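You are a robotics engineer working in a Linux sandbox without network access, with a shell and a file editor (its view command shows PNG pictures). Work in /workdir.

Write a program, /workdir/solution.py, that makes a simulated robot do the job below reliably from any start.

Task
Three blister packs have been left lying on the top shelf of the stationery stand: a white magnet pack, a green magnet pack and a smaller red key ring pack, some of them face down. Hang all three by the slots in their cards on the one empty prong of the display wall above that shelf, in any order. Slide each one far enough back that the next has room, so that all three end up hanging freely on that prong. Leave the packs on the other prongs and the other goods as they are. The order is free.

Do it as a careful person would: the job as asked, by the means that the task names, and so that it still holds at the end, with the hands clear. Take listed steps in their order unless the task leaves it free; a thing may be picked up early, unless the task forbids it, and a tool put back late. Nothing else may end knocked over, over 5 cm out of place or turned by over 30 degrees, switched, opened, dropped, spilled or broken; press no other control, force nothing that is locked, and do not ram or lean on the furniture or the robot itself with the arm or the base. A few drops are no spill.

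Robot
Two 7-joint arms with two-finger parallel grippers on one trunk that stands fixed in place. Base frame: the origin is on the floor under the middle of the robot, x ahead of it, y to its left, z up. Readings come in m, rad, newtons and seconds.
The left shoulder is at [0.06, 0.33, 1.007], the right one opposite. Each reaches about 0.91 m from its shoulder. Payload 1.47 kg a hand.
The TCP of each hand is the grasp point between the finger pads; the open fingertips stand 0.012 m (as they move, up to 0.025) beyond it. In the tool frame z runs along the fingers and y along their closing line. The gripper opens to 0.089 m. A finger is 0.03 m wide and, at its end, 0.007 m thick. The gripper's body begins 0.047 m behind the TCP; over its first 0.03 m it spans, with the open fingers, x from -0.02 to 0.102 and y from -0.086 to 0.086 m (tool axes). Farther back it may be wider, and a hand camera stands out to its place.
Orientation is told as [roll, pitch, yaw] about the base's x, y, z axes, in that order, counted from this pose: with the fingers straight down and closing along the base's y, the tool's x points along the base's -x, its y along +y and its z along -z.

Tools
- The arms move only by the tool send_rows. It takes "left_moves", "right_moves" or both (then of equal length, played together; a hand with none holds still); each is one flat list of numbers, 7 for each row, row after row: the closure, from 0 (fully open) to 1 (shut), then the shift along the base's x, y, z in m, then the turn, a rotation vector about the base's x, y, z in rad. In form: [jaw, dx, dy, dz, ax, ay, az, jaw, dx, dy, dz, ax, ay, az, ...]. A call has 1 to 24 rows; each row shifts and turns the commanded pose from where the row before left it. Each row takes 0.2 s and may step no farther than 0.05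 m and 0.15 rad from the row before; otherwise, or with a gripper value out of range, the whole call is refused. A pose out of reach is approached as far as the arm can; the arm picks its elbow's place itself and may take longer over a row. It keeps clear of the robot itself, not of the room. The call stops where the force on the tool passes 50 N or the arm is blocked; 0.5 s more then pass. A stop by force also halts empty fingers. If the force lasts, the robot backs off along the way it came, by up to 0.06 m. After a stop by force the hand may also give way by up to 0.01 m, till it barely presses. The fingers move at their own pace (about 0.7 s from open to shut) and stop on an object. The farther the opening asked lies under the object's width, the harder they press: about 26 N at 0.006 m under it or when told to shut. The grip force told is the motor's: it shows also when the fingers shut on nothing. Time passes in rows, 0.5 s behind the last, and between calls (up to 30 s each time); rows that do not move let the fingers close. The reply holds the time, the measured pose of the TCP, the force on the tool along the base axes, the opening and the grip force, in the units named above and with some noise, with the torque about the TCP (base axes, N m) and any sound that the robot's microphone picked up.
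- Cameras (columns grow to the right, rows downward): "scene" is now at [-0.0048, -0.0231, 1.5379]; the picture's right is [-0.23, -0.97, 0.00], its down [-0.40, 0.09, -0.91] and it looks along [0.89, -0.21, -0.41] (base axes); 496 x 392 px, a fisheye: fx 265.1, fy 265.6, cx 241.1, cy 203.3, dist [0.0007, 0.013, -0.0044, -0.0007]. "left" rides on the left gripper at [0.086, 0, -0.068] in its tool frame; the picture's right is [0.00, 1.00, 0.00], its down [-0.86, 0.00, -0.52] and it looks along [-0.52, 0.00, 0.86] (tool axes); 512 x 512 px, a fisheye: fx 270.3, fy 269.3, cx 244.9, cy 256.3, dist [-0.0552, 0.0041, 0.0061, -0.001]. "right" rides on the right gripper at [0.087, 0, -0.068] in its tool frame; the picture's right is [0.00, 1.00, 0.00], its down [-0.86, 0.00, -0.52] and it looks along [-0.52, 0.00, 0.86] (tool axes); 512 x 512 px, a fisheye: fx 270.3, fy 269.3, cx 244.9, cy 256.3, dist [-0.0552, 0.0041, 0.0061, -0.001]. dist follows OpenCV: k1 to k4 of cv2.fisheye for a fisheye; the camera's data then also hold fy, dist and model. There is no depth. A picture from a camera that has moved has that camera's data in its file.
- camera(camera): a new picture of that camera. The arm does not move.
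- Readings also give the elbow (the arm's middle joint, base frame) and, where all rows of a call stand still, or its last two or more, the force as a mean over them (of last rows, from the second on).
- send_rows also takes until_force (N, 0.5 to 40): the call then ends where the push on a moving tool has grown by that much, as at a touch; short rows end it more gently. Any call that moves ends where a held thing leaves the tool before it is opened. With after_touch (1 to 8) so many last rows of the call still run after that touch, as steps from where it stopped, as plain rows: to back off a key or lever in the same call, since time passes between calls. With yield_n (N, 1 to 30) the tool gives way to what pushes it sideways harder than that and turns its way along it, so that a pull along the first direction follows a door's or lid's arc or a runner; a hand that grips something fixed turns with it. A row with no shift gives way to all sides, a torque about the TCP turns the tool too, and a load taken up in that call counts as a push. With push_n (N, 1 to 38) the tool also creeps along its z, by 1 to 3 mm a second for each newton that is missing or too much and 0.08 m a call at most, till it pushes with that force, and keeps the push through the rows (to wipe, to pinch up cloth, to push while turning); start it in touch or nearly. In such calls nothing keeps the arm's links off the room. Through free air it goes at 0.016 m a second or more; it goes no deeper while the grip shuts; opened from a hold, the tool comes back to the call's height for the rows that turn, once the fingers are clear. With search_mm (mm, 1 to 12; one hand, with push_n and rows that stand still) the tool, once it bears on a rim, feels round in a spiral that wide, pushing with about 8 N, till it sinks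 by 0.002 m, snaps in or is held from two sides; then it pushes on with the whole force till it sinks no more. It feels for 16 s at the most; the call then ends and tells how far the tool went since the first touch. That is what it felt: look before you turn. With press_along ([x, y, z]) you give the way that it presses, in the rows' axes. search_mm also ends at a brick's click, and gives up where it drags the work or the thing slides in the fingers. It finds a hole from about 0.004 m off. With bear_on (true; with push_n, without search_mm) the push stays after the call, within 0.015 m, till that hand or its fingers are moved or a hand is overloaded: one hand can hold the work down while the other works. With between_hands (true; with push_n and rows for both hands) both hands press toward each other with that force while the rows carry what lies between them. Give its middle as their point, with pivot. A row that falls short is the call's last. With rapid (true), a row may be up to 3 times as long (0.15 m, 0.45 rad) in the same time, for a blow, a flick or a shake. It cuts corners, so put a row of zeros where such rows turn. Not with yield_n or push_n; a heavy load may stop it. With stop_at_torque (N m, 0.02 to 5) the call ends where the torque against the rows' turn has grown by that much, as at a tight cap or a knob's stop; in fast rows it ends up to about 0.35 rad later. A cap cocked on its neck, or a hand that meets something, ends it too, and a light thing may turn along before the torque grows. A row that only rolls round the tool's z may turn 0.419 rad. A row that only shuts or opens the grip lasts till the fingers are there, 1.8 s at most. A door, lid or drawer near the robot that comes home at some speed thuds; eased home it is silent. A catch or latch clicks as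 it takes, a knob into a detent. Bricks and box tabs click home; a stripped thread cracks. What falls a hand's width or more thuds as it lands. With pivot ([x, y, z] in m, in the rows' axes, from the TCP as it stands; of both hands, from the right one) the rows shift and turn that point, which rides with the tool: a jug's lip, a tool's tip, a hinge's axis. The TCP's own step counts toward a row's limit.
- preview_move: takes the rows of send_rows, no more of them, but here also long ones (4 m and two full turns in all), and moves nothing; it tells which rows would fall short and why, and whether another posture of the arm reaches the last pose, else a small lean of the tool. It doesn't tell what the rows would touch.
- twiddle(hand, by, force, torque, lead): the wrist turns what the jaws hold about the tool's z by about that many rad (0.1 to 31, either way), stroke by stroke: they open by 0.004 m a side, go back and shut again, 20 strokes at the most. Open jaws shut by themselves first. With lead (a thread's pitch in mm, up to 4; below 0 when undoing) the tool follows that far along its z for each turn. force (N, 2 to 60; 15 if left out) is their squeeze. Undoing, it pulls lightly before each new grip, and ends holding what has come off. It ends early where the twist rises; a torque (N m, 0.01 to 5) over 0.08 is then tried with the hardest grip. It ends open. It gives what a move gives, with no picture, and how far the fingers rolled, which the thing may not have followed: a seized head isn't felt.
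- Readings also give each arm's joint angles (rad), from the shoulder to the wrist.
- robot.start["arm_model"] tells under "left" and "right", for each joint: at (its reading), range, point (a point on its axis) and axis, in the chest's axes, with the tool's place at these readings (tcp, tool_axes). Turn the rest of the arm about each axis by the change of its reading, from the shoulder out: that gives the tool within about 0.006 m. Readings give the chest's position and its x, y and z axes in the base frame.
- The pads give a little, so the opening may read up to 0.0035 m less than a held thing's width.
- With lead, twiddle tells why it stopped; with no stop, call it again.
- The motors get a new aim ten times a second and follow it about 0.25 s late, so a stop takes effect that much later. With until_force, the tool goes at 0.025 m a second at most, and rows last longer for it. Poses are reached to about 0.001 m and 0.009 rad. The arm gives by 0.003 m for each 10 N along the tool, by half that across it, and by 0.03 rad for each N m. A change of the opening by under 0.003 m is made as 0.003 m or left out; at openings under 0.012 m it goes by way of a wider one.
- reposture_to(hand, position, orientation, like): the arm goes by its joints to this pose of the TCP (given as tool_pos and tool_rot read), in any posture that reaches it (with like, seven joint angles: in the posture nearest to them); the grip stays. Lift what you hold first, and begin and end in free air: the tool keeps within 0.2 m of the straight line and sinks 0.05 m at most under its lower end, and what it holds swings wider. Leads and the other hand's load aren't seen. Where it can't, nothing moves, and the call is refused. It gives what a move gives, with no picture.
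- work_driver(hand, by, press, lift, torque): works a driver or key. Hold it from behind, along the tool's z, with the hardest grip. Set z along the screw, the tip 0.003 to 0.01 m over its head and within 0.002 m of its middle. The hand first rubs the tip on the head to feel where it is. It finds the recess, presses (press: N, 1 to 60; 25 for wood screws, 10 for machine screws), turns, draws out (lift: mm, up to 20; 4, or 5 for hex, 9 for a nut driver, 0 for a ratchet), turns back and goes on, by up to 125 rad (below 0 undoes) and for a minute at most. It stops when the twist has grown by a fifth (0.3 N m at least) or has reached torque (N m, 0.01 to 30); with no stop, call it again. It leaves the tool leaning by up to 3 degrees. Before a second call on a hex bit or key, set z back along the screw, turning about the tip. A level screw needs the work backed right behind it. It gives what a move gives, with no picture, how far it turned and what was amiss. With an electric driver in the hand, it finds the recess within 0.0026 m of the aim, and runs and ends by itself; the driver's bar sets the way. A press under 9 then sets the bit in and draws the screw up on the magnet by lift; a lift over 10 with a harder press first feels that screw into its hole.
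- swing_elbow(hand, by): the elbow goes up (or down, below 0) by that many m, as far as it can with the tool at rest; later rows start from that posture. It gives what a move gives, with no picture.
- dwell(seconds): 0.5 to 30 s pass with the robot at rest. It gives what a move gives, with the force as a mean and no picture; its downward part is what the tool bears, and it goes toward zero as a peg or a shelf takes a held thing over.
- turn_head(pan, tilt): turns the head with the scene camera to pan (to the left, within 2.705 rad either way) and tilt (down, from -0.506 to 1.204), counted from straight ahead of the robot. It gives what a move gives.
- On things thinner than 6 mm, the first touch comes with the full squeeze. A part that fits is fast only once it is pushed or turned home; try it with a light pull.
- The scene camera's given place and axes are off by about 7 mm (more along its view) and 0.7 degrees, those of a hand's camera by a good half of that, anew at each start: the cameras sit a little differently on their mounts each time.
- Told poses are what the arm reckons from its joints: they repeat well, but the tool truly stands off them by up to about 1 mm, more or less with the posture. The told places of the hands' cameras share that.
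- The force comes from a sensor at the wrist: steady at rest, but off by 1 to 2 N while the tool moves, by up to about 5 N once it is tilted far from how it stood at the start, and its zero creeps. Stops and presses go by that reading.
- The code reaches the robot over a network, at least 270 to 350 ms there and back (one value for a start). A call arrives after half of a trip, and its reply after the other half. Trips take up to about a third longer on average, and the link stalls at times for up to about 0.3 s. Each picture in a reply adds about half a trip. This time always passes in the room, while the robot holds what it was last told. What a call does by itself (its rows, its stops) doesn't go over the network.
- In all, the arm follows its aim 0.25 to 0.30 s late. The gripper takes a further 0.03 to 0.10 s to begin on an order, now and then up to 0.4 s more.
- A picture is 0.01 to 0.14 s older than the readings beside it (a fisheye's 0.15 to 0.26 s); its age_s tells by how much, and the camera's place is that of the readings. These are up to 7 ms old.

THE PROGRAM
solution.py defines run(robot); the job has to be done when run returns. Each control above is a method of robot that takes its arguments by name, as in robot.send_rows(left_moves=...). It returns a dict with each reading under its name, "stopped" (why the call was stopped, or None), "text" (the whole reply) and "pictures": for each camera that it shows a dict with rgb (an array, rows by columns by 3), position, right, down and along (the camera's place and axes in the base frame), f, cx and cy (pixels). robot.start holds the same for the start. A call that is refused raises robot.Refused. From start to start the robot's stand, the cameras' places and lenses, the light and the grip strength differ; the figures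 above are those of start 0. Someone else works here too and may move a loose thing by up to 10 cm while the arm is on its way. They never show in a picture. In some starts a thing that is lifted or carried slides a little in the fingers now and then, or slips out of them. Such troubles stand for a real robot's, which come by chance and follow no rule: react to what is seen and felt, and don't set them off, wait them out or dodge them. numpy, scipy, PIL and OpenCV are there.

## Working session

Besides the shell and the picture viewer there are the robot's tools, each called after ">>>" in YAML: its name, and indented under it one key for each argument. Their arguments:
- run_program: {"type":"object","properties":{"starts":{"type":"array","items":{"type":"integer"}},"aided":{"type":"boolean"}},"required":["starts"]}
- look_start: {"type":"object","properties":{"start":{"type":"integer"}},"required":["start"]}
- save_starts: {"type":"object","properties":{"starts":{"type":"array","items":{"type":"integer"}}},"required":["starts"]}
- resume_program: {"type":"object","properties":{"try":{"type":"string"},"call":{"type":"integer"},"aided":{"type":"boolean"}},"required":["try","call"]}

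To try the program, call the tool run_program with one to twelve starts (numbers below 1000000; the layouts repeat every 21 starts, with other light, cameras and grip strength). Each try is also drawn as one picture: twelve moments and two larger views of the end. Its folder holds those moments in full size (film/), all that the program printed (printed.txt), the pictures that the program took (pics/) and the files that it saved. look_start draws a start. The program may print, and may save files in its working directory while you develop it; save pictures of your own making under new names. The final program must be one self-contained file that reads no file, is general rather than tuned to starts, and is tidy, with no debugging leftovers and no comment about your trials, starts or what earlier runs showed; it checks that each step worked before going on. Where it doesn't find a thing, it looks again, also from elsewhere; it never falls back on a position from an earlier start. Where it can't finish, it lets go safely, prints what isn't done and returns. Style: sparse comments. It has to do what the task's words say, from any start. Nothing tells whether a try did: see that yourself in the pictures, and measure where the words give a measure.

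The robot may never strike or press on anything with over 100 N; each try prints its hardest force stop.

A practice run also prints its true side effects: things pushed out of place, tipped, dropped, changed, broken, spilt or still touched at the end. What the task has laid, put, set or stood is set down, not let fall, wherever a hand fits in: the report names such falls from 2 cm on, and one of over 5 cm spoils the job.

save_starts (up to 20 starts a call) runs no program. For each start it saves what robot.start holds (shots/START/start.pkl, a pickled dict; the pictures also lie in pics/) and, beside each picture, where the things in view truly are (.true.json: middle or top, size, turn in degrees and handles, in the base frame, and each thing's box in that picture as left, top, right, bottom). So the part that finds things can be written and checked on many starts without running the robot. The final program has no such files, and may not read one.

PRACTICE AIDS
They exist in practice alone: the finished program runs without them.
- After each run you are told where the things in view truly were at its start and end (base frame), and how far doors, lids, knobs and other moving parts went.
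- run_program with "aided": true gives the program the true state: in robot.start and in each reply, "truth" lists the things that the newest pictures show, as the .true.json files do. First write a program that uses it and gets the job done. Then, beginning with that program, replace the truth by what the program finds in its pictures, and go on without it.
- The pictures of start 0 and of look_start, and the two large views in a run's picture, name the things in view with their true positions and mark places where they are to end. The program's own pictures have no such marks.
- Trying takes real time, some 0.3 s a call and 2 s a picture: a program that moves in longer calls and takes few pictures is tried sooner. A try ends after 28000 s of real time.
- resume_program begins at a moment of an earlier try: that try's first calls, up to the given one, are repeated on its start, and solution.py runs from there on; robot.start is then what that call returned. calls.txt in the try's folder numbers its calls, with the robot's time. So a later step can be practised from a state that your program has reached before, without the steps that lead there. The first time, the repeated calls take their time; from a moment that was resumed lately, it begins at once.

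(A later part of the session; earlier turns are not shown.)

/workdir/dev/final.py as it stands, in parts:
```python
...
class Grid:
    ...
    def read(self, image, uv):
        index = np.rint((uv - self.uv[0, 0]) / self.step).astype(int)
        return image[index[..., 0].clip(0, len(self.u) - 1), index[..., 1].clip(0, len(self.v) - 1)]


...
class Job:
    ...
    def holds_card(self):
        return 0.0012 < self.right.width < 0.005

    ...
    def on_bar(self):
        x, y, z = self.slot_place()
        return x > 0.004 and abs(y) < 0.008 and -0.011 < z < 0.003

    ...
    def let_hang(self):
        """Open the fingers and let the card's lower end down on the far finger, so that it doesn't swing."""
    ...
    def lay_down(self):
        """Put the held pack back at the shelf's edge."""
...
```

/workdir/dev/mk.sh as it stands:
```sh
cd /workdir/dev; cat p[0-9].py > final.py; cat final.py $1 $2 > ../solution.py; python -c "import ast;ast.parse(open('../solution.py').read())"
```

```bash
cd /workdir/dev && cat p2*.py p3*.py
```

```text
# ---------------------------------------------------------------- the hand and the prong

# Outline of the open fingers as the hand camera sees it: start, end and a point inside.
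FINGER = np.array([
    [(-0.0110, 0.0445, 0.0107), (0.0120, 0.0445, 0.0107), (0.0, 0.0445, -0.005)],
    [(-0.0145, 0.0445, 0.0080), (-0.0145, 0.0445, -0.018), (0.0, 0.0445, -0.005)],
    [(0.0150, 0.0480, 0.0106), (0.0150, 0.0520, 0.0106), (0.015, 0.050, 0.0)],
    [(0.0150, 0.0520, 0.0090), (0.0150, 0.0520, -0.001), (0.015, 0.048, 0.004)],
    [(0.0150, 0.0530, -0.007), (0.0150, 0.0530, -0.022), (0.015, 0.048, -0.015)]])
FINGERS = np.r_[FINGER, FINGER * [1, -1, 1]]

# The prong's frame lies at the front of its tip, level with the top of its bar.
PRONG_LENGTH = 0.103
PRONG_BAR = np.array([(0.012, -0.003, -0.003), (0.085, 0.003, 0.0)])
PRONG_TIP = np.array([(0.0, -0.003, -0.003), (0.003, 0.003, 0.006)])


def box_outline(box, eye):
    """The edges of a box that bound it as seen from eye."""
    facing = np.array([eye < box[0], eye > box[1]])
    lines = []
    for axis in range(3):
        a, b = (axis + 1) % 3, (axis + 2) % 3
        for i, j in ((0, 0), (0, 1), (1, 0), (1, 1)):
            if facing[i, a] != facing[j, b]:
                ends = box.copy()
                ends[:, a], ends[:, b] = box[i, a], box[j, b]
                lines.append((*ends, box.mean(0)))
    return lines


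def prong_outline(eye):
    bar = [line for line in box_outline(PRONG_BAR, eye) if line[0][0] != line[1][0]]
    tip = [line for line in box_outline(PRONG_TIP, eye) if line[0][0] == line[1][0] == 0]
    return bar + tip


def thin_dark(rgb):
    grey = rgb.mean(2)
    return np.clip(0.9 - grey / (cv2.morphologyEx(grey, cv2.MORPH_CLOSE, np.ones((9, 9), np.uint8)) + 1e-3), 0, 0.3)


def lone_mark(view, grid):
    """How much each place of a wall plane looks like a small dark thing with bare wall around it."""
    rgb = blur(view.colours(grid.points), 0.7)
    busy = np.sqrt(sum(slope ** 2 for slope in np.gradient(rgb, axis=(0, 1))).mean(2)) > 0.035
    busy |= (rgb.mean(2) < 0.3) | (np.ptp(rgb, axis=2) > 0.2) | ~view.shows(grid.points)
    z, y = np.mgrid[-0.12:0.1201:grid.step, -0.07:0.0701:grid.step]
    around = np.float32((z < 0.03) & ((z < -0.06) | (np.abs(y) > 0.045)))
    return blur(thin_dark(rgb), 3) * np.exp(-cv2.filter2D(np.float32(busy), -1, around / around.sum()) / 0.02)


def spot_prong(views):
    """The tip of the empty prong, roughly: a lone mark that all views show to be a dark bar."""
    best, mark = 0.008, None
    for x in np.arange(0.5, 0.9, 0.02):
        grid = Grid(x * X, np.c_[Z, Y, -X], (0.85, 1.6), (-0.5, 0.5), 0.004)
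        score = np.min([lone_mark(view, grid) for view in views], 0)
        score[(grid.uv[..., 0] < 1.0) | (np.abs(grid.uv[..., 1]) > 0.4)] = 0
        if score.max() > best:
            best, mark = score.max(), grid.points.reshape(-1, 3)[score.argmax()]
    if mark is None:
        return None
    space = mark + np.stack(np.mgrid[-0.22:0.14:0.004, -0.03:0.03:0.0015, -0.04:0.06:0.0015], -1)
    dark = np.min([view.colours(space, blur(thin_dark(view.rgb), 1)) for view in views], 0)
    bar = ndimage.uniform_filter1d(dark[..., 0], round(PRONG_LENGTH / 0.004), axis=0, mode="constant")
    return space.reshape(-1, 3)[bar.argmax()] - PRONG_LENGTH / 2 * X if bar.max() > 0.06 else None


# ---------------------------------------------------------------- the packs

SLOT_TO_TOP = 0.0125
SLOT = (0.011, 0.018)
CARD = 0.003
BACK_BLISTER, FRONT_BLISTER = 0.0025, 0.0055


@dataclass(frozen=True)
class Kind:
    """A product. Its frame lies mid slot on the face in view: x to the top, z out of that face."""
    name: str
    colour: str
    length: float
    width: float
    blister: tuple
    blister_at: float
    overhang: float
    band: tuple

    @property
    def bottom(self):
        return SLOT_TO_TOP - self.length

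    def outline(self, eye, face_up):
        card = np.array([(self.bottom, -self.width / 2, -CARD), (SLOT_TO_TOP, self.width / 2, 0)])
        lines = [line for line in box_outline(card, eye) if line[0][2] == line[1][2]]
        half = self.width / 2 - 0.003
        return lines + [((x, -half, 0), (x, half, 0), card.mean(0)) for x in self.band if face_up]

    def likeness(self, rgb):
        red, green, blue = np.moveaxis(rgb + 0.02, -1, 0)
        if self.colour == "green":
            return np.clip((1 - np.maximum(red, blue) / green - 0.04) / 0.08, 0, 1) * (green > 0.4)
        if self.colour == "red":
            return np.clip(np.minimum(0.67 - blue / red, 0.95 - green / red) / 0.15, 0, 1) * (red > 0.2)
        return np.clip((rgb.min(-1) - 0.45) / 0.45, 0, 1) * np.clip(2 - np.ptp(rgb, axis=-1) / 0.08, 0, 1)


KINDS = (
    Kind("green magnet pack", "green", 0.17, 0.09, (0.0605, 0.058), -0.090, 0.045, (-0.0145, -0.0393)),
    Kind("white magnet pack", "white", 0.17, 0.09, (0.0605, 0.058), -0.090, 0.045, (-0.0145, -0.0393)),
    Kind("red key ring pack", "red", 0.11, 0.065, (0.044, 0.042), -0.054, 0.028, (-0.0048, -0.021)))


@dataclass
class Pack:
    kind: Kind
    pos: np.ndarray
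    rot: np.ndarray
    face_up: bool
    support: float

    @property
    def yaw(self):
        return np.arctan2(self.rot[1, 0], self.rot[0, 0])

    @property
    def blister(self):
        return self.pos + self.kind.blister_at * self.rot[:, 0]

    def covers(self, places, margin):
        """Which places (x, y) of the shelf lie under the card."""
        x, y = np.moveaxis((places - self.pos[:2]) @ self.rot[:2, :2], -1, 0)
        return (x < SLOT_TO_TOP + margin) & (x > self.kind.bottom - margin) & (np.abs(y) < self.kind.width / 2 + margin)


def lattice(xs, ys):
    return np.array([(x, y) for x in xs for y in ys], float)


def match_card(view, grid, kind, angles, spots=None, band=()):
    """The best (score, position, rotation) of a card in the grid's plane, by outline, colour and slot."""
    rgb = view.colours(grid.points)
    shown = ndimage.binary_erosion(view.shows(grid.points), iterations=2)
    like = kind.likeness(blur(rgb, 0.7)) * shown
    slopes = np.stack(np.gradient(blur(rgb, 1), axis=(0, 1)), -1)
    tensor = np.einsum("ijca,ijcb->ijab", slopes, slopes) / 3
    size = np.sqrt(tensor[..., 0, 0] + tensor[..., 1, 1])
    heading = np.arctan2(2 * tensor[..., 0, 1], tensor[..., 0, 0] - tensor[..., 1, 1])
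    strength = shown * size / (size + 0.02)
    edge = blur(np.stack([strength * np.cos(heading), strength * np.sin(heading)], -1), 1)
    if spots is None:
        holes = blur(cv2.morphologyEx(np.float32(like), cv2.MORPH_BLACKHAT, np.ones((9, 9), np.uint8)), 1.5)
        peaks = (holes > 0.15) & (holes == ndimage.maximum_filter(holes, 5))
        spots = grid.uv[ndimage.binary_dilation(peaks, iterations=2)]
    if not len(spots):
        return []

    half = kind.width / 2
    across, along = np.linspace(-0.8, 0.8, 7) * half, np.linspace(kind.bottom + 0.008, 0.005, 12)
    ends, sides = lattice((SLOT_TO_TOP, kind.bottom, *band), across), lattice(along, (-half, half))
    inside = np.r_[lattice((0.007, -0.007), (-0.8 * half, -0.018, 0.018, 0.8 * half)),
                   lattice(along[:8], (0.005 - half, half - 0.005))]
    outside = np.r_[lattice((SLOT_TO_TOP + 0.005, kind.bottom - 0.005), across[::2]),
                    lattice(along[::2], (-half - 0.005, half + 0.005))]
    hole, rim = lattice((-0.002, 0.002), (-0.005, 0.005)), lattice((-0.009, 0.009), (-0.005, 0.005))

    def score(angle):
        def mean(image, points):
            return grid.read(image, spots[:, None] + points @ spin(angle * Z)[:2, :2].T).mean(1)

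        aligned = (mean(edge, ends) - mean(edge, sides)) @ [np.cos(2 * angle), np.sin(2 * angle)]
        return (aligned + 0.6 * mean(like, inside) - 0.2 * mean(like, outside)
                + 0.4 * (mean(like, rim) - mean(like, hole)))

    scores, best = np.array([score(angle) for angle in angles]), []
    for _ in range(2):
        a, s = np.unravel_index(scores.argmax(), scores.shape)
        best.append((scores[a, s], grid.place(spots[s]), grid.axes @ spin(angles[a] * Z)))
        near = np.linalg.norm(spots - spots[s], axis=1) < 0.012
        scores[np.ix_(np.abs(wrap(angles - angles[a])) < 0.3, near)] = -1
    return best


def shows_front(view, kind, pos, rot):
    """The back of a card is plain; its front has a title and the goods."""
    spots = lattice(np.linspace(-0.016, kind.blister_at - 0.01, 24), np.linspace(-0.3, 0.3, 12) * kind.width)
    points = pos + spots @ rot[:, :2].T
    rgb = view.colours(points)[view.shows(points)]
    return len(rgb) > 20 and np.percentile(np.abs(rgb - np.median(rgb, 0)).max(1), 75) > 0.13


def fit_pack(view, kind, pos, rot, face_up, tilt):
    coarse = max(0.006 * view.focal[0] / np.linalg.norm(view.eye - pos), 4)
    spread = (0.005, 0.005, 0.003 + 0.1 * tilt, tilt, tilt, 0.05)
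    pos, rot, support = fit_edges([view], lambda eye: kind.outline(eye, face_up), pos, rot, spread,
                                  (coarse, coarse, 0.6 * coarse, 3, 2))
    return Pack(kind, pos, rot, face_up, support)


def search_pack(views, kind, grids):
    """Find a pack anywhere near the grids' planes; return its score and the pack, or (0, None)."""
    best = 0.0, None
    for view in views:
        for grid in grids:
            for score, pos, rot in match_card(view, grid, kind, np.radians(np.arange(0, 360, 4))):
                if score > 0.8:
                    pack = fit_pack(view, kind, pos, rot, shows_front(view, kind, pos, rot), 0.08)
                    if pack.support > 0.5 and score + pack.support > best[0]:
                        best = score + pack.support, pack
    return best


def track_pack(view, pack, radius, swing, tilt=0.02):
    """Find a pack again near where it is expected."""
    kind, margin = pack.kind, radius + 0.2 * swing + 0.015
    grid = Grid(pack.pos, pack.rot, (kind.bottom - margin, SLOT_TO_TOP + margin),
                (-kind.width / 2 - margin, kind.width / 2 + margin), 0.002)
    spots = grid.uv[np.linalg.norm(grid.uv, axis=-1) <= radius]
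    angles = np.linspace(-swing, swing, 2 * int(swing / 0.04) + 1)
    _, pos, rot = match_card(view, grid, kind, angles, spots, kind.band if pack.face_up else ())[0]
    found = fit_pack(view, kind, pos, rot, pack.face_up, tilt)
    if found.support < 0.45:
        raise Trouble(f"the {kind.name} is not where it should be")
    return found
```

```bash
cd /workdir/dev && cat p4*.py; sed -n 1,330p p5*.py
```

```text
# ---------------------------------------------------------------- the arms

OPEN = 0.089
TOOL_ZERO = np.diag([-1.0, 1.0, -1.0])
CAMERA = np.array([0.0865, 0.0, -0.068])
DOWN_POSTURE = (0.6, 0.0, -0.2, 2.2, 0.0, 1.1, -1.2)
LEVEL_POSTURE = (1.3, 0.5, 0.0, 2.6, -1.8, 1.55)


def tip_reach(gap):
    """How far the fingertips stand beyond the TCP."""
    return np.interp(gap, (0, 0.02, 0.041, 0.057, 0.065, 0.075, 0.089),
                     (0.0243, 0.0252, 0.0238, 0.0213, 0.0198, 0.0172, 0.0122))


def down(azimuth, lean=0.0):
    """Fingers down, leaning toward the wall, with the camera toward the azimuth."""
    return spin(-lean * Y) @ frame(-Z, (np.cos(azimuth), np.sin(azimuth), 0))


class Hand:
    """One arm. Its poses are told in the stand's axes: x toward the wall, z up."""

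    def __init__(self, robot, side):
        self.robot, self.side, self.reply = robot, side, robot.start
        self.sign = 1 if side == "left" else -1
        self.inward = -self.sign * np.pi / 2
        self.stand, self.mount, self.gap = np.eye(3), np.zeros(3), OPEN
        self.commanded = self.measured()

    def measured(self):
        turn = Rotation.from_euler("xyz", self.reply[self.side + "_tool_rot"]).as_matrix()
        return np.array(self.reply[self.side + "_tool_pos"]), turn @ TOOL_ZERO

    @property
    def pose(self):
        return tuple(self.stand.T @ part for part in self.measured())

    @property
    def aim(self):
        return tuple(self.stand.T @ part for part in self.commanded)

    @property
    def width(self):
        return self.reply[self.side + "_width"]

    @property
    def force(self):
        return np.array(self.reply[self.side + "_wrist_force"]) @ self.stand

    def follow(self, poses, step=0.04, feel=None, **options):
        """Go through the poses. With feel, stop at a touch of that force and return False."""
        pos, rot = self.commanded
        rows = []
        for target in poses:
            next_pos, next_rot = (self.stand @ part for part in target)
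            move = np.r_[next_pos - pos, turn_between(rot, next_rot)]
            count = int(max(np.linalg.norm(move[:3]) / step, np.linalg.norm(move[3:]) / 0.14)) + 1
            rows += [[1 - self.gap / OPEN, *(move / count)]] * count
            pos, rot = next_pos, next_rot
        if feel:
            options["until_force"] = feel
        for first in range(0, len(rows), 24):
            options[self.side + "_moves"] = np.ravel(rows[first:first + 24]).tolist()
            self.reply = self.robot.send_rows(**options)
            short = "out of reach" in self.reply["text"]
            if self.reply["stopped"] or short:
                self.commanded = self.measured()
                if feel and not short:
                    return False
                raise Trouble(f"{self.side} arm: {self.reply['stopped'] or 'out of reach'}")
        astray = np.linalg.norm(self.measured()[0] - pos) > 0.008
        self.commanded = self.measured() if astray or "push_n" in options else (pos, rot)
        return True

    def go(self, pos, rot=None, **options):
        return self.follow([(np.asarray(pos, float), self.aim[1] if rot is None else rot)], **options)

    def shift(self, by, **options):
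        return self.go(self.aim[0] + by, **options)

    def grip(self, gap):
        self.gap = gap
        self.shift(np.zeros(3))

    def over(self, pos, azimuth, lean=0.0):
        """Go to a pose with the fingers down, turning the way that the wrist's range allows."""
        start, rot = self.aim
        now = np.arctan2(rot[1, 0], rot[0, 0])
        if now * self.sign > 2.9:
            now -= 2 * np.pi * self.sign
        halfway = [((start + pos) / 2, down((now + azimuth) / 2))] if abs(now - azimuth) > 2 else []
        self.follow(halfway + [(np.asarray(pos, float), down(azimuth, lean))])

    def wrist_turn(self, pos, azimuth):
        """About how far the last joint is from its middle, with the fingers down."""
        return azimuth - np.arctan2(pos[1] - 0.33 * self.sign, pos[0] - 0.06)

    def reposture(self, pos, rot, like):
        pos, rot = self.stand @ pos, self.stand @ rot
        angles = Rotation.from_matrix(rot @ TOOL_ZERO).as_euler("xyz")
        self.reply = self.robot.reposture_to(hand=self.side, position=pos.tolist(),
                                             orientation=angles.tolist(), like=list(like))
        self.commanded = self.measured() if self.reply["stopped"] else (pos, rot)
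        if self.reply["stopped"]:
            raise Trouble(f"{self.side} arm: {self.reply['stopped']}")

    def look(self):
        picture = self.robot.camera(camera=self.side)["pictures"][self.side]
        return View(picture, self.stand, self.pose[1] @ self.mount)

    def look_from(self, eye, lean):
        self.over(eye - down(self.inward, lean) @ CAMERA, self.inward, lean)
        return self.look()

    def calibrate(self):
        """Correct the camera's place by where it sees the open fingers."""
        best = 0.0, self.mount
        for attempt in range(4):
            if attempt:
                self.over(self.aim[0] + (0, 0.05 * self.sign, -0.03), self.inward * (2 - attempt % 2 * 0.5))
            pos, rot = self.pose
            seen, _, support = fit_edges([self.look()], lambda eye: FINGERS, pos, rot,
                                         (0.006, 0.006, 0.006, 0, 0, 0), (20, 14, 9, 5, 3, 2), True)
            if support > best[0]:
                best = support, (pos - seen) @ rot
            if support > 0.8:
                break
        self.mount = best[1]


# ---------------------------------------------------------------- the job

WATCH_LEAN = 0.69
WATCH_EYE = np.array([-0.10, 0.0, 0.10])
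PRONG_EYES = ((-0.19, -0.03, 0.13), (-0.10, -0.07, 0.10), (-0.125, -0.02, 0.065), (-0.075, 0.015, 0.12))
SURVEYS = ((0.0, 0.0, 2.2), (0.14, 0.0, 2.2), (0.0, 0.06, 2.1), (0.05, -0.08, 2.0), (0.07, 0.0, 1.8))
WRIST_ROOM = 0.135
EDGE_SPAN = (-0.12, 0.03)
PINCH_GAP = 0.025
SPACING = 0.025

# The way over the upturned tip: the slot's middle (x, z) in the prong's frame and the card's lean.
CLEAR = (-0.04, 0.015, 1.0)
STANDOFF = (-0.010, 0.022, 1.0)
ENTRY = (-0.0015, 0.0105, 1.0)
OVER_TIP = ((0.0003, 0.0070, 1.0), (0.0011, 0.0040, 1.0), (0.0015, 0.0015, 1.0))
ONTO_BAR = ((0.0019, 0.0005, 0.93), (0.0023, -0.0003, 0.86), (0.0028, -0.0008, 0.78), (0.0034, -0.0012, 0.70),
            (0.0044, -0.0015, 0.63), (0.0060, -0.0015, 0.56), (0.0100, -0.0015, 0.56))


def joined(views, grid):
    """One picture of the shelf from a left and a right view."""
    return np.where(grid.uv[..., 1:] > 0, *(view.colours(grid.points) for view in views))


class Job:
    def __init__(self, robot):
        self.robot = robot
        self.left, self.right = self.hands = Hand(robot, "left"), Hand(robot, "right")
        self.tip = self.shelf = self.edge = None
        self.hung = {}
        self.setbacks = dict.fromkeys(KINDS, 0)
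        self.held = None

    @property
    def wall(self):
        return self.tip[0] + PRONG_LENGTH

    def park(self, hand):
        height = 1.2 if self.tip is None else self.tip[2] - 0.13
        hand.over(np.array([0.30, 0.36 * hand.sign, height]), hand.inward)

    def leave_prong(self):
        self.left.over(np.array([self.wall - 0.27, self.tip[1] + 0.18, self.tip[2] - 0.03]), self.left.inward)

    def watch_prong(self):
        hand = self.left
        pos = self.tip + WATCH_EYE - down(hand.inward, WATCH_LEAN) @ CAMERA
        if np.linalg.norm(hand.aim[0] - pos) > 0.02:
            hand.gap = 0.0
            self.leave_prong()
            hand.over(pos, hand.inward, WATCH_LEAN)

    # ------------------------------------------------------------ looking

    def find_prong(self):
        for y, z in ((0.0, 1.40), (0.05, 1.47), (0.15, 1.40), (-0.1, 1.40)):
            views = [self.left.look_from(np.array([0.32, y + side, z]), WATCH_LEAN) for side in (0.07, -0.07)]
            tip, axes = spot_prong(views), np.eye(3)
            if tip is None:
                continue
            for eye in (None, *PRONG_EYES, WATCH_EYE):
                if eye is not None:
                    views = views[-3:] + [self.left.look_from(tip + eye, WATCH_LEAN)]
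                tip, axes, support = fit_edges(views, prong_outline, tip, axes, (0.01, 0.005, 0.005, 0, 0, 0.02),
                                               (8, 8, 5, 3, 2), True)
                if support < 0.5:
                    break
            else:
                for hand in self.hands:
                    hand.stand = axes
                self.tip = tip @ axes
                return
        raise Trouble("no empty prong found")

    def shelf_views(self, outward=0.0, inward=0.0):
        eye = np.array([self.wall - 0.23 + inward, 0.0, self.tip[2] - 0.10])
        return [hand.look_from(eye + (0.06 + outward) * hand.sign * Y, 0.0) for hand in self.hands]

    def shelf_grid(self, height, step):
        return Grid(height * Z, np.eye(3), (self.wall - 0.42, self.wall + 0.06), (-0.6, 0.6), step)

    def find_shelf(self):
        grids = [self.shelf_grid(z, 0.002) for z in self.tip[2] - np.arange(0.3, 0.62, 0.03)]
        for outward in (0.0, 0.1):
            views = self.shelf_views(outward)
            heights = []
            for kind in KINDS:
                if kind.colour != "white":
                    score, pack = search_pack(views, kind, grids)
                    if pack:
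                        heights.append((score, pack.blister[2] - self.card_top(pack)))
            if not heights:
                continue
            self.shelf = max(heights)[1]
            grid = Grid(self.shelf * Z, np.eye(3), (self.wall - 0.42, self.wall - 0.2), (-0.25, 0.25), 0.001)
            rise = ndimage.gaussian_filter1d(np.percentile(joined(views, grid).min(2), 70, axis=1), 1.5, order=1)
            if rise.max() > 0.02:
                self.edge = grid.u[rise.argmax()]
                return
        raise Trouble("no shelf with packs found")

    @staticmethod
    def card_top(pack):
        """The height of a lying card's upper face over the shelf."""
        return CARD + (BACK_BLISTER if pack.face_up else FRONT_BLISTER)

    def survey(self):
        """The packs that lie on the shelf, and a map of all that stands there."""
        grids = [self.shelf_grid(self.shelf + z, 0.002) for z in (0.007, 0.02, 0.035)]
        for outward, inward, needed in SURVEYS:
            views = self.shelf_views(outward, inward)
            found = [search_pack(views, kind, grids) for kind in KINDS]
            packs = [pack for score, pack in found
                     if pack and score > (2.4 if pack.kind in self.hung else needed) and pack.blister[0] > self.edge]
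            if packs or len(self.hung) == len(KINDS):
                break
        grid = self.shelf_grid(self.shelf + 0.01, 0.005)
        rgb = joined(views, grid)
        taken = (np.ptp(rgb, axis=2) > 0.17) | (rgb.max(2) < 0.35)
        taken &= (grid.uv[..., 0] > self.edge + 0.01) & (grid.uv[..., 0] < self.wall - 0.02)
        return packs, grid, taken | (grid.uv[..., 0] > self.wall)

    # ------------------------------------------------------------ sliding a pack to the edge

    def overhang(self, pack):
        return self.edge - pack.pos[0] - pack.kind.bottom * pack.rot[0, 0]

    def lies_flat(self, pack):
        return pack.rot[2, 2] > np.cos(0.1) and pack.blister[2] - self.card_top(pack) < self.shelf + 0.007

    def at_edge(self, pack):
        return (abs(pack.yaw) < 0.15 and -0.005 < self.overhang(pack) - pack.kind.overhang < 0.02
                and EDGE_SPAN[0] - 0.03 < pack.blister[1] < EDGE_SPAN[1] + 0.03)

    def plan(self, pack, others, grid, taken):
        """Return the cost of the clearest way for the pack and the action that takes it."""
        if self.at_edge(pack):
            return 0.0, lambda: pack
        kind, start = pack.kind, pack.blister[:2]
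        taken = taken & ~pack.covers(grid.uv, 0.008) | (grid.uv[..., 0] > self.wall)
        for other in others:
            taken |= other.covers(grid.uv, 0.0)
        clutter = blur(taken, 1.2)
        window = np.stack(np.mgrid[-25:26, -25:26], -1) * grid.step

        def overlap(yaw):
            rot = spin(yaw * Z)
            shape = Pack(kind, -kind.blister_at * rot[:, 0], rot, True, 1.0).covers(window, 0.004)
            return cv2.filter2D(clutter, -1, np.float32(shape), borderType=cv2.BORDER_REPLICATE)

        def along(image, a, b):
            line = a + np.linspace(0.1, 1, 12)[:, None, None] * (b - a)
            return (grid.read(image, line).mean(0) * 10 + 3) * np.linalg.norm(b - a, axis=-1)

        xs = np.arange(self.edge + 0.05, self.wall - WRIST_ROOM - 0.005, 0.01)
        setbacks = self.setbacks[kind]
        if start[0] > self.wall - WRIST_ROOM or not self.lies_flat(pack) or setbacks % 3 == 2:
            stops = lattice(xs[2:-2], np.clip(start[1] + np.arange(-0.16, 0.17, 0.02), -0.3, 0.3))
            stops = stops[np.linalg.norm(stops - start, axis=1) > 0.04]
            here = overlap(pack.yaw)
            costs = along(here, start, stops) + 3 * grid.read(here, stops)
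            return costs.min() + 3, lambda: self.pull(pack, stops[costs.argmin()])

        stops = lattice(xs, np.arange(EDGE_SPAN[0], EDGE_SPAN[1] + 0.001, 0.01))
        ends = np.c_[np.full(len(stops), self.edge), stops[:, 1]]
        straight = along(overlap(pack.yaw), start, stops) + along(overlap(0.0), stops, ends)
        straight += 5 * np.abs(stops[:, 1] - np.mean(EDGE_SPAN))
        hand = self.hand_for(start)
        choices = []
        for turn in (-pack.yaw, np.sign(pack.yaw) * 2 * np.pi - pack.yaw)[:1 + (abs(pack.yaw) > 2.4)]:
            sweep = np.max([overlap(pack.yaw + t) for t in np.linspace(0, turn, int(abs(turn) / 0.2) + 2)], 0)
            costs = straight + grid.read(sweep, stops)
            stop = stops[costs.argmin()]
            for quarter in range(4):
                azimuth = wrap(pack.yaw + quarter * np.pi / 2)
                fingers = start + lattice((-0.02, 0, 0.02), np.arange(-0.08, 0.081, 0.01)) @ down(azimuth)[:2, :2].T
                twist = max(abs(hand.wrist_turn(start, azimuth)), abs(hand.wrist_turn(stop, azimuth + turn)))
                cost = (costs.min() + grid.read(clutter, fingers).sum() + 0.2 * twist + 50 * max(twist - 2.6, 0)
                        + 0.5 * ((quarter + setbacks) % 2))
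                choices.append((cost, quarter, azimuth, turn, stop))
        cost, *route = min(choices, key=lambda choice: choice[0])
        return cost, lambda: self.slide(hand, pack, *route)

    def hand_for(self, place):
        return self.left if place[1] > 0.08 else self.right

    def check_in_place(self, hand, pack):
        found = track_pack(hand.look(), pack, 0.04, 0.16)
        if np.linalg.norm(found.blister - pack.blister) > 0.012 or abs(wrap(found.yaw - pack.yaw)) > 0.1:
            raise Trouble(f"the {pack.kind.name} has moved")
        return found

    def touch_down(self, hand, place, rot, height):
        """Lower the hand gently onto something that it should meet with the TCP at that height."""
        hand.go([*place, height + 0.035], rot)
        if not hand.go([*place, height + 0.012], step=0.005, feel=3):
            raise Trouble("something is in the way of the fingers")
        if hand.go([*place, height - 0.012], step=0.003, feel=2):
            raise Trouble("the fingers met nothing")

    def slide(self, hand, pack, quarter, azimuth, turn, stop):
        """Grip the blister from above, slide and turn the pack till its lower end overhangs."""
        kind = pack.kind
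        size = kind.blister[1 - quarter % 2]
        self.park(self.left if hand is self.right else self.right)
        hand.gap = size + 0.014
        hand.over(np.array([min(pack.blister[0], self.wall - 0.2), pack.blister[1], self.shelf + 0.2]), azimuth)
        try:
            hand.go([*pack.blister[:2], self.shelf + 0.11])
            seen = self.check_in_place(hand, pack)
            azimuth, turn = azimuth + wrap(seen.yaw - pack.yaw), turn - wrap(seen.yaw - pack.yaw)
            lift = self.card_top(seen) + tip_reach(hand.gap)
            self.touch_down(hand, seen.blister[:2], down(azimuth), self.shelf + lift)
            seen = self.check_in_place(hand, seen)
            shelf = hand.pose[0][2] - lift
            if abs(shelf - self.shelf) > 0.007:
                raise Trouble(f"the {kind.name} does not lie as it seemed to")

            # The fingertips come forward as they shut, so most of that is done just clear of the card.
            hand.go([*seen.blister[:2], shelf + self.card_top(seen) + tip_reach(size + 0.005) + 0.001])
            hand.grip(size + 0.005)
            hand.shift(-0.003 * Z, step=0.002)
            hand.grip(size - 0.004)
            if abs(hand.width - size) > 0.0025:
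                raise Trouble(f"the fingers missed the blister of the {kind.name}")
            self.shelf = shelf

            def carried(known, since):
                pos, rot = hand.pose
                motion = rot @ since[1].T
                moved = replace(known, pos=pos + motion @ (known.pos - since[0]), rot=motion @ known.rot)
                return self.check_in_place(hand, moved)

            gripped, via = hand.pose, np.array([*stop, hand.aim[0][2]])
            hand.follow([(via, down(azimuth)), (via, down(azimuth + turn / 2)), (via, down(azimuth + turn))], 0.02)
            seen = carried(seen, gripped)
            gripped = hand.pose
            hand.shift((self.overhang(seen) - kind.overhang) * X, step=0.015)
            seen = carried(seen, gripped)
        finally:
            hand.grip(size + 0.014)
            self.rise(hand)
        return track_pack(hand.look(), seen, 0.04, 0.16)

    def pull(self, pack, stop):
        """Draw a pack that cannot be gripped where it lies to a clear place with the shut fingertips."""
        start = np.array([min(pack.blister[0], self.wall - 0.05), pack.blister[1]])
        hand = self.hand_for(start)
        lean = 0.4 if start[0] > self.wall - WRIST_ROOM else 0.0
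        self.park(self.left if hand is self.right else self.right)
        hand.gap = 0.0
        hand.over(np.array([min(start[0], self.wall - 0.2), start[1], self.shelf + 0.2]), hand.inward, lean)
        try:
            hand.go([start[0] - 0.1 * lean, start[1], self.shelf + 0.12])
            seen = self.check_in_place(hand, pack)
            top = seen.blister[2] + (FRONT_BLISTER if pack.face_up else BACK_BLISTER)
            self.touch_down(hand, start, hand.aim[1], top + tip_reach(0.0))
            self.check_in_place(hand, seen)
            hand.shift(np.array([*(stop - pack.blister[:2]), -0.002]), step=0.006, push_n=6,
                       press_along=[0, 0, -1])
        finally:
            self.rise(hand)

    def rise(self, hand):
        pos, rot = hand.aim
        hand.follow([(pos + 0.03 * Z, rot),
                     (np.array([min(pos[0], self.wall - 0.18), pos[1], self.shelf + 0.15]), rot)])

    # ------------------------------------------------------------ hanging a pack

    def pinch_pose(self, pack, back=0.0):
        """The pose round the card's overhanging end, or so far before it, tilted to clear the robot's base."""
        kind, axes = pack.kind, spin(pack.yaw * Z)
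        depth = min(kind.blister_at - kind.blister[0] / 2 - kind.bottom - 0.004, self.overhang(pack) - 0.007)
        tips = pack.pos + (kind.bottom + depth - back) * axes[:, 0]
        tips[2] = self.shelf + self.card_top(pack) - CARD / 2 + 0.001
        tilt = 2 * back + (0.0 if pack.face_up else 0.025)
        rot = axes @ spin(tilt * Y) @ frame(X, -Y if pack.face_up else Y)
        return tips - tip_reach(PINCH_GAP) * rot[:, 2], rot

    def holds_card(self):
        return 0.0012 < self.right.width < 0.005

    def note_hold(self, pack):
        """Remember where the card's front lies in the right hand's frame."""
        pos, rot = self.right.pose
        place, up = (pack.pos - pos) @ rot, pack.rot[:, 0] @ rot
        self.held = Pack(pack.kind, place, frame(-Y, up), True, pack.support)

    def pinch(self, pack):
        hand = self.right
        self.park(self.left)
        pos, rot = self.pinch_pose(pack, 0.05)
        hand.gap = PINCH_GAP
        hand.over(np.array([self.edge - 0.06, pos[1], self.shelf + 0.2]), 0.0)
        hand.reposture(pos + 0.09 * Z, rot, (*LEVEL_POSTURE, -1.5 if pack.face_up else 1.5))
        hand.go(pos, rot, step=0.02)
        self.left.gap = OPEN
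        pack = track_pack(self.left.look_from(np.array([self.edge + 0.04, pos[1] - 0.02, self.shelf + 0.27]), 0.0),
                          pack, 0.04, 0.16)
        if not self.at_edge(pack):
            raise Trouble(f"the {pack.kind.name} has moved")
        hand.go(*self.pinch_pose(pack, 0.045))
        pos, rot = self.pinch_pose(pack)
        if not hand.go(pos, rot, step=0.005, feel=3):
            if np.linalg.norm(hand.pose[0] - pos) > 0.008:
                raise Trouble(f"the fingers did not get round the {pack.kind.name}")
            hand.shift(-0.002 * rot[:, 2])
        hand.grip(0.0)
        if not self.holds_card():
            raise Trouble(f"the fingers missed the {pack.kind.name}")
        self.note_hold(track_pack(self.left.look(), pack, 0.03, 0.16))
        self.held.pos[1] = -CARD / 2

    def slot_pose(self, x, z, lean):
        """The right hand's pose that puts the held card's slot at (x, z) of the prong, leaning so."""
        card = spin((lean - np.pi / 2) * Y)
        rot = card @ self.held.rot.T
        return self.tip + (x, 0, z) + CARD / 2 * card[:, 2] - rot @ self.held.pos, rot

    def measure_hold(self, radius=0.025, swing=0.24, needed=False):
        """Look at the held card again, as it may have slid in the fingers."""
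        if not self.holds_card():
            raise Trouble(f"the {self.held.kind.name} slipped out of the fingers")
        pos, rot = self.right.pose
        expected = replace(self.held, pos=pos + rot @ self.held.pos, rot=rot @ self.held.rot)
        try:
```

```bash
cd /workdir/dev && sed -n '331,$p' p5*.py
```

```text
            self.note_hold(track_pack(self.left.look(), expected, radius, swing))
        except Trouble:
            if needed:
                raise

    def level_place(self):
        return np.array([self.edge + 0.055, np.clip(self.right.aim[0][1], *EDGE_SPAN), self.shelf + 0.16])

    def present(self, pack):
        """Lift the pinched pack, turn it face up and bring it to the prong."""
        hand = self.right
        pos, rot = hand.aim
        hand.go(pos + 0.02 * Z, step=0.01)
        hand.go(self.level_place(), frame(X, rot[:, 0]), step=0.03)
        if not pack.face_up:
            hand.follow([(self.level_place(), frame(X, side)) for side in (-Z, -Y)])
        hand.follow([self.slot_pose(*CLEAR), self.slot_pose(*STANDOFF)], 0.03)

    def slot_place(self):
        """Where the middle of the held card's slot is in the prong's frame."""
        pos, rot = self.right.pose
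        return pos + rot @ (self.held.pos - CARD / 2 * self.held.rot[:, 2]) - self.tip

    def on_bar(self):
        x, y, z = self.slot_place()
        return x > 0.004 and abs(y) < 0.008 and -0.011 < z < 0.003

    def thread(self, depth):
        """Take the slot over the tip and back along the bar; return whether the bar then bears the card."""
        hand = self.right
        self.measure_hold(0.05, 0.44, needed=True)
        for _ in range(4):
            if not hand.go(*self.slot_pose(*ENTRY), step=0.004, feel=3):
                hand.go(*self.slot_pose(*STANDOFF), step=0.005, feel=10)
                return False
            self.measure_hold(needed=True)
            if np.linalg.norm((self.slot_place() - (ENTRY[0], 0, ENTRY[1])) * (1, 0.4, 1)) < 0.0013:
                break
        way = [ENTRY]
        for stage, feel in ((OVER_TIP, 3), (ONTO_BAR, 6), (((depth, *ONTO_BAR[-1][1:]),), 4)):
            for _ in range(2):
                if hand.follow([self.slot_pose(*point) for point in stage], 0.005, feel):
                    break
                self.measure_hold()
                hand.go(*self.slot_pose(*way[-1]), step=0.005, feel=8)
            else:
                break
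            way += stage
        else:
            borne = not hand.shift(-0.012 * Z, step=0.002, feel=1.5)
            self.measure_hold()
            if borne and self.on_bar():
                return True
        for point in (*way[::-1], STANDOFF):
            if not hand.go(*self.slot_pose(*point), step=0.005, feel=10):
                self.measure_hold()
        return False

    def let_hang(self):
        """Open the fingers and let the card's lower end down on the far finger, so that it doesn't swing."""
        hand, held = self.right, self.held
        pos, rot = hand.pose
        pivot = pos + rot @ held.pos
        hand.grip(0.02)
        self.held = None
        finger = np.array([0.0, 0.01, tip_reach(0.02)])
        pos, rot = hand.aim
        arm = pos + rot @ finger - pivot
        radius, lean = np.hypot(arm[0], arm[2]), np.arctan2(-arm[0], -arm[2])
        end = -held.kind.bottom
        poses = []
        for r, angle in ((end - 0.012, lean - 0.05), (end - 0.008, 0.25), (end - 0.005, 0.08), (end + 0.012, 0.08)):
            point = pivot + (-max(r, radius) * np.sin(angle), arm[1], -max(r, radius) * np.cos(angle))
            poses.append((point - rot @ finger, rot))
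        hand.follow(poses, 0.008, feel=5)

    def see_hanging(self, kind):
        """How far back from the tip the pack hangs, or None if it is not seen hanging before the others."""
        view, upright = self.left.look(), spin(-np.pi / 2 * Y)
        behind = min(self.hung.values(), default=PRONG_LENGTH)
        header = lattice((-0.002, 0.003, 0.008), (-0.026, -0.016, 0.016, 0.026))
        best = 0.5, None
        for near in np.arange(0.003, behind, 0.007):
            pack = fit_pack(view, kind, self.tip + (near, 0, -SLOT[0] / 2), upright, True, 0.04)
            x, y, z = pack.pos - self.tip + CARD / 2 * X
            hangs = x < behind and abs(y) < 0.009 and -0.011 < z < 0.0 and pack.rot[2, 0] > np.cos(0.2)
            coloured = kind.likeness(view.colours(pack.pos + header @ pack.rot[:, :2].T)).mean() > 0.3
            if hangs and coloured and pack.support > best[0]:
                best = pack.support, x
        return best[1]

    def push_back(self, depth):
        """Push the foremost pack along the bar to that depth with the shut fingertips."""
        hand, rot = self.right, frame((1, 0, 0.85), -Y)
        hand.gap = 0.0
        before = self.tip + (-0.03, 0, -0.018) - tip_reach(0.0) * rot[:, 2]
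        hand.go(before, rot, step=0.03)
        hand.shift((depth + 0.027) * X, step=0.003, feel=4)
        hand.go(before, step=0.01)
        self.back_off()

    def lay_down(self):
        """Put the held pack back at the shelf's edge."""
        hand, held = self.right, self.held
        if self.slot_place()[2] > -0.05:
            hand.follow([self.slot_pose(*STANDOFF), self.slot_pose(*CLEAR)], 0.01)
        pos, rot = hand.aim
        if pos[2] > self.shelf + 0.02:
            face_up, place = rot[1, 0] < 0, self.level_place()
            hand.go(place, frame(X, -Y if face_up else Y), step=0.03)
            rot = spin((0 if face_up else np.pi) * X) @ held.rot.T
            slot = np.array([self.edge - held.kind.overhang - held.kind.bottom, place[1], self.shelf])
            hand.go(slot - rot @ held.pos + 0.03 * Z, rot, step=0.02)
            hand.shift(-0.03 * Z, step=0.003, feel=1.5)
        self.held = None

    def let_go(self):
        """Leave a held pack on the bar if that runs through its slot, else on the shelf."""
        if self.held and self.holds_card():
            self.let_hang() if self.on_bar() else self.lay_down()

    def back_off(self):
        """Draw the level right hand back from the shelf or the prong."""
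        hand, self.held = self.right, None
        hand.grip(PINCH_GAP)
        pos, rot = hand.aim
        if pos[2] < self.shelf + 0.03:
            hand.go([min(pos[0], self.edge - 0.09), pos[1], pos[2] + 0.003], spin(0.1 * Y) @ rot, step=0.015)
        elif rot[2, 2] > 0.2:
            hand.go(pos + (-0.05, 0, 0.005), spin(0.15 * Y) @ rot, step=0.02)
            hand.go([self.edge + 0.01, pos[1], self.tip[2] - 0.17], frame((1, 0, 0.35), -Y))

    def stand_by(self):
        """Bring both hands back over the shelf with their fingers down."""
        hand = self.right
        pos, rot = hand.aim
        if rot[2, 2] > -0.5:
            hand.go([self.edge - 0.06, np.clip(pos[1], *EDGE_SPAN), self.shelf + 0.14], frame(X, rot[:, 0]))
        self.leave_prong()
        hand.reposture(np.array([self.edge - 0.07, -0.16, self.shelf + 0.22]), down(hand.inward), DOWN_POSTURE)

    def carry_to_prong(self, pack, depth):
        self.pinch(pack)
        self.watch_prong()
        self.present(pack)
        if not any(self.thread(depth) or self.on_bar() for _ in range(3)):
            raise Trouble(f"the {pack.kind.name} would not go onto the prong")

    def check_hanging(self, kind, depth):
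        self.watch_prong()
        found = self.see_hanging(kind)
        if found is not None and found < depth - 0.008:
            self.push_back(depth)
            found = self.see_hanging(kind)
        if found is None:
            raise Trouble(f"the {kind.name} is not seen hanging")
        self.hung[kind] = found

    def hang(self, pack):
        behind = min(self.hung.values(), default=PRONG_LENGTH - 0.002)
        depth = max(behind - min(SPACING, (behind - 0.015) / (len(KINDS) - len(self.hung))), 0.012)
        self.attempt(self.carry_to_prong, pack, depth)
        if not self.attempt(self.let_go):
            self.attempt(self.let_go)
        self.attempt(self.back_off)
        try:
            self.check_hanging(pack.kind, depth)
        finally:
            self.stand_by()

    # ------------------------------------------------------------ the whole of it

    def attempt(self, step, *args):
        try:
            step(*args)
            return True
        except (Trouble, self.robot.Refused) as trouble:
            print(f"Setback: {trouble}")
            return False

    def advance(self, kind, bring):
        pack = bring()
        if pack and self.at_edge(pack):
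            self.hang(pack)
        elif not pack and self.setbacks[kind] % 3 == 2:
            self.setbacks[kind] += 1

    def work(self):
        for hand in self.hands:
            hand.calibrate()
        self.park(self.right)
        self.find_prong()
        self.leave_prong()
        self.find_shelf()
        for _ in range(24):
            packs, grid, taken = self.survey()
            if not packs:
                return
            for pack in packs:
                self.hung.pop(pack.kind, None)
            plans = [(*self.plan(pack, [other for other in packs if other is not pack], grid, taken), pack.kind)
                     for pack in packs]
            _, bring, kind = min(plans, key=lambda plan: plan[0] + 0.5 * self.setbacks[plan[2]])
            if not self.attempt(self.advance, kind, bring):
                self.setbacks[kind] += 1


def run(robot):
    job = Job(robot)
    job.attempt(job.work)
    for hand in job.hands:
        job.attempt(job.park, hand)
    for kind in KINDS:
        print(f"The {kind.name} hangs on the prong." if kind in job.hung else f"Not done: the {kind.name} is not hung.")
```

```bash
cd /workdir/dev && cp final.py keep_v3.py && python - <<'E'
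s=open('p5.py').read()
a="""        if self.held and self.holds_card():
            self.let_hang() if self.on_bar() else self.lay_down()
"""
b="""        if not (self.held and self.holds_card()):
            return
        if self.on_bar():
            self.let_hang()
        else:
            self.lay_down()
"""
assert a in s
s=s.replace(a,b)
a="""        print(f"The {kind.name} hangs on the prong." if kind in job.hung else f"Not done: the {kind.name} is not hung.")
"""
b="""        if kind in job.hung:
            print(f"The {kind.name} hangs on the prong.")
        else:
            print(f"Not done: the {kind.name} is not hung.")
"""
assert a in s
s=s.replace(a,b)
open('p5.py','w').write(s)
E
sh mk.sh; awk 'length>120' final.py | wc -l; python - <<'E'
import ast,re,collections
src=open('/workdir/solution.py').read()
t=ast.parse(src)
names=collections.Counter(re.findall(r'[A-Za-z_][A-Za-z_0-9]*',src))
print([n for n,c in names.items() if c==1 and (n.isupper() or any(isinstance(x,ast.FunctionDef) and x.name==n for x in ast.walk(t)))])
E
cmp final.py ../solution.py && echo same
```

```text
0
['N', 'INTER_LINEAR', 'MORPH_CLOSE', 'MORPH_BLACKHAT']
same
```

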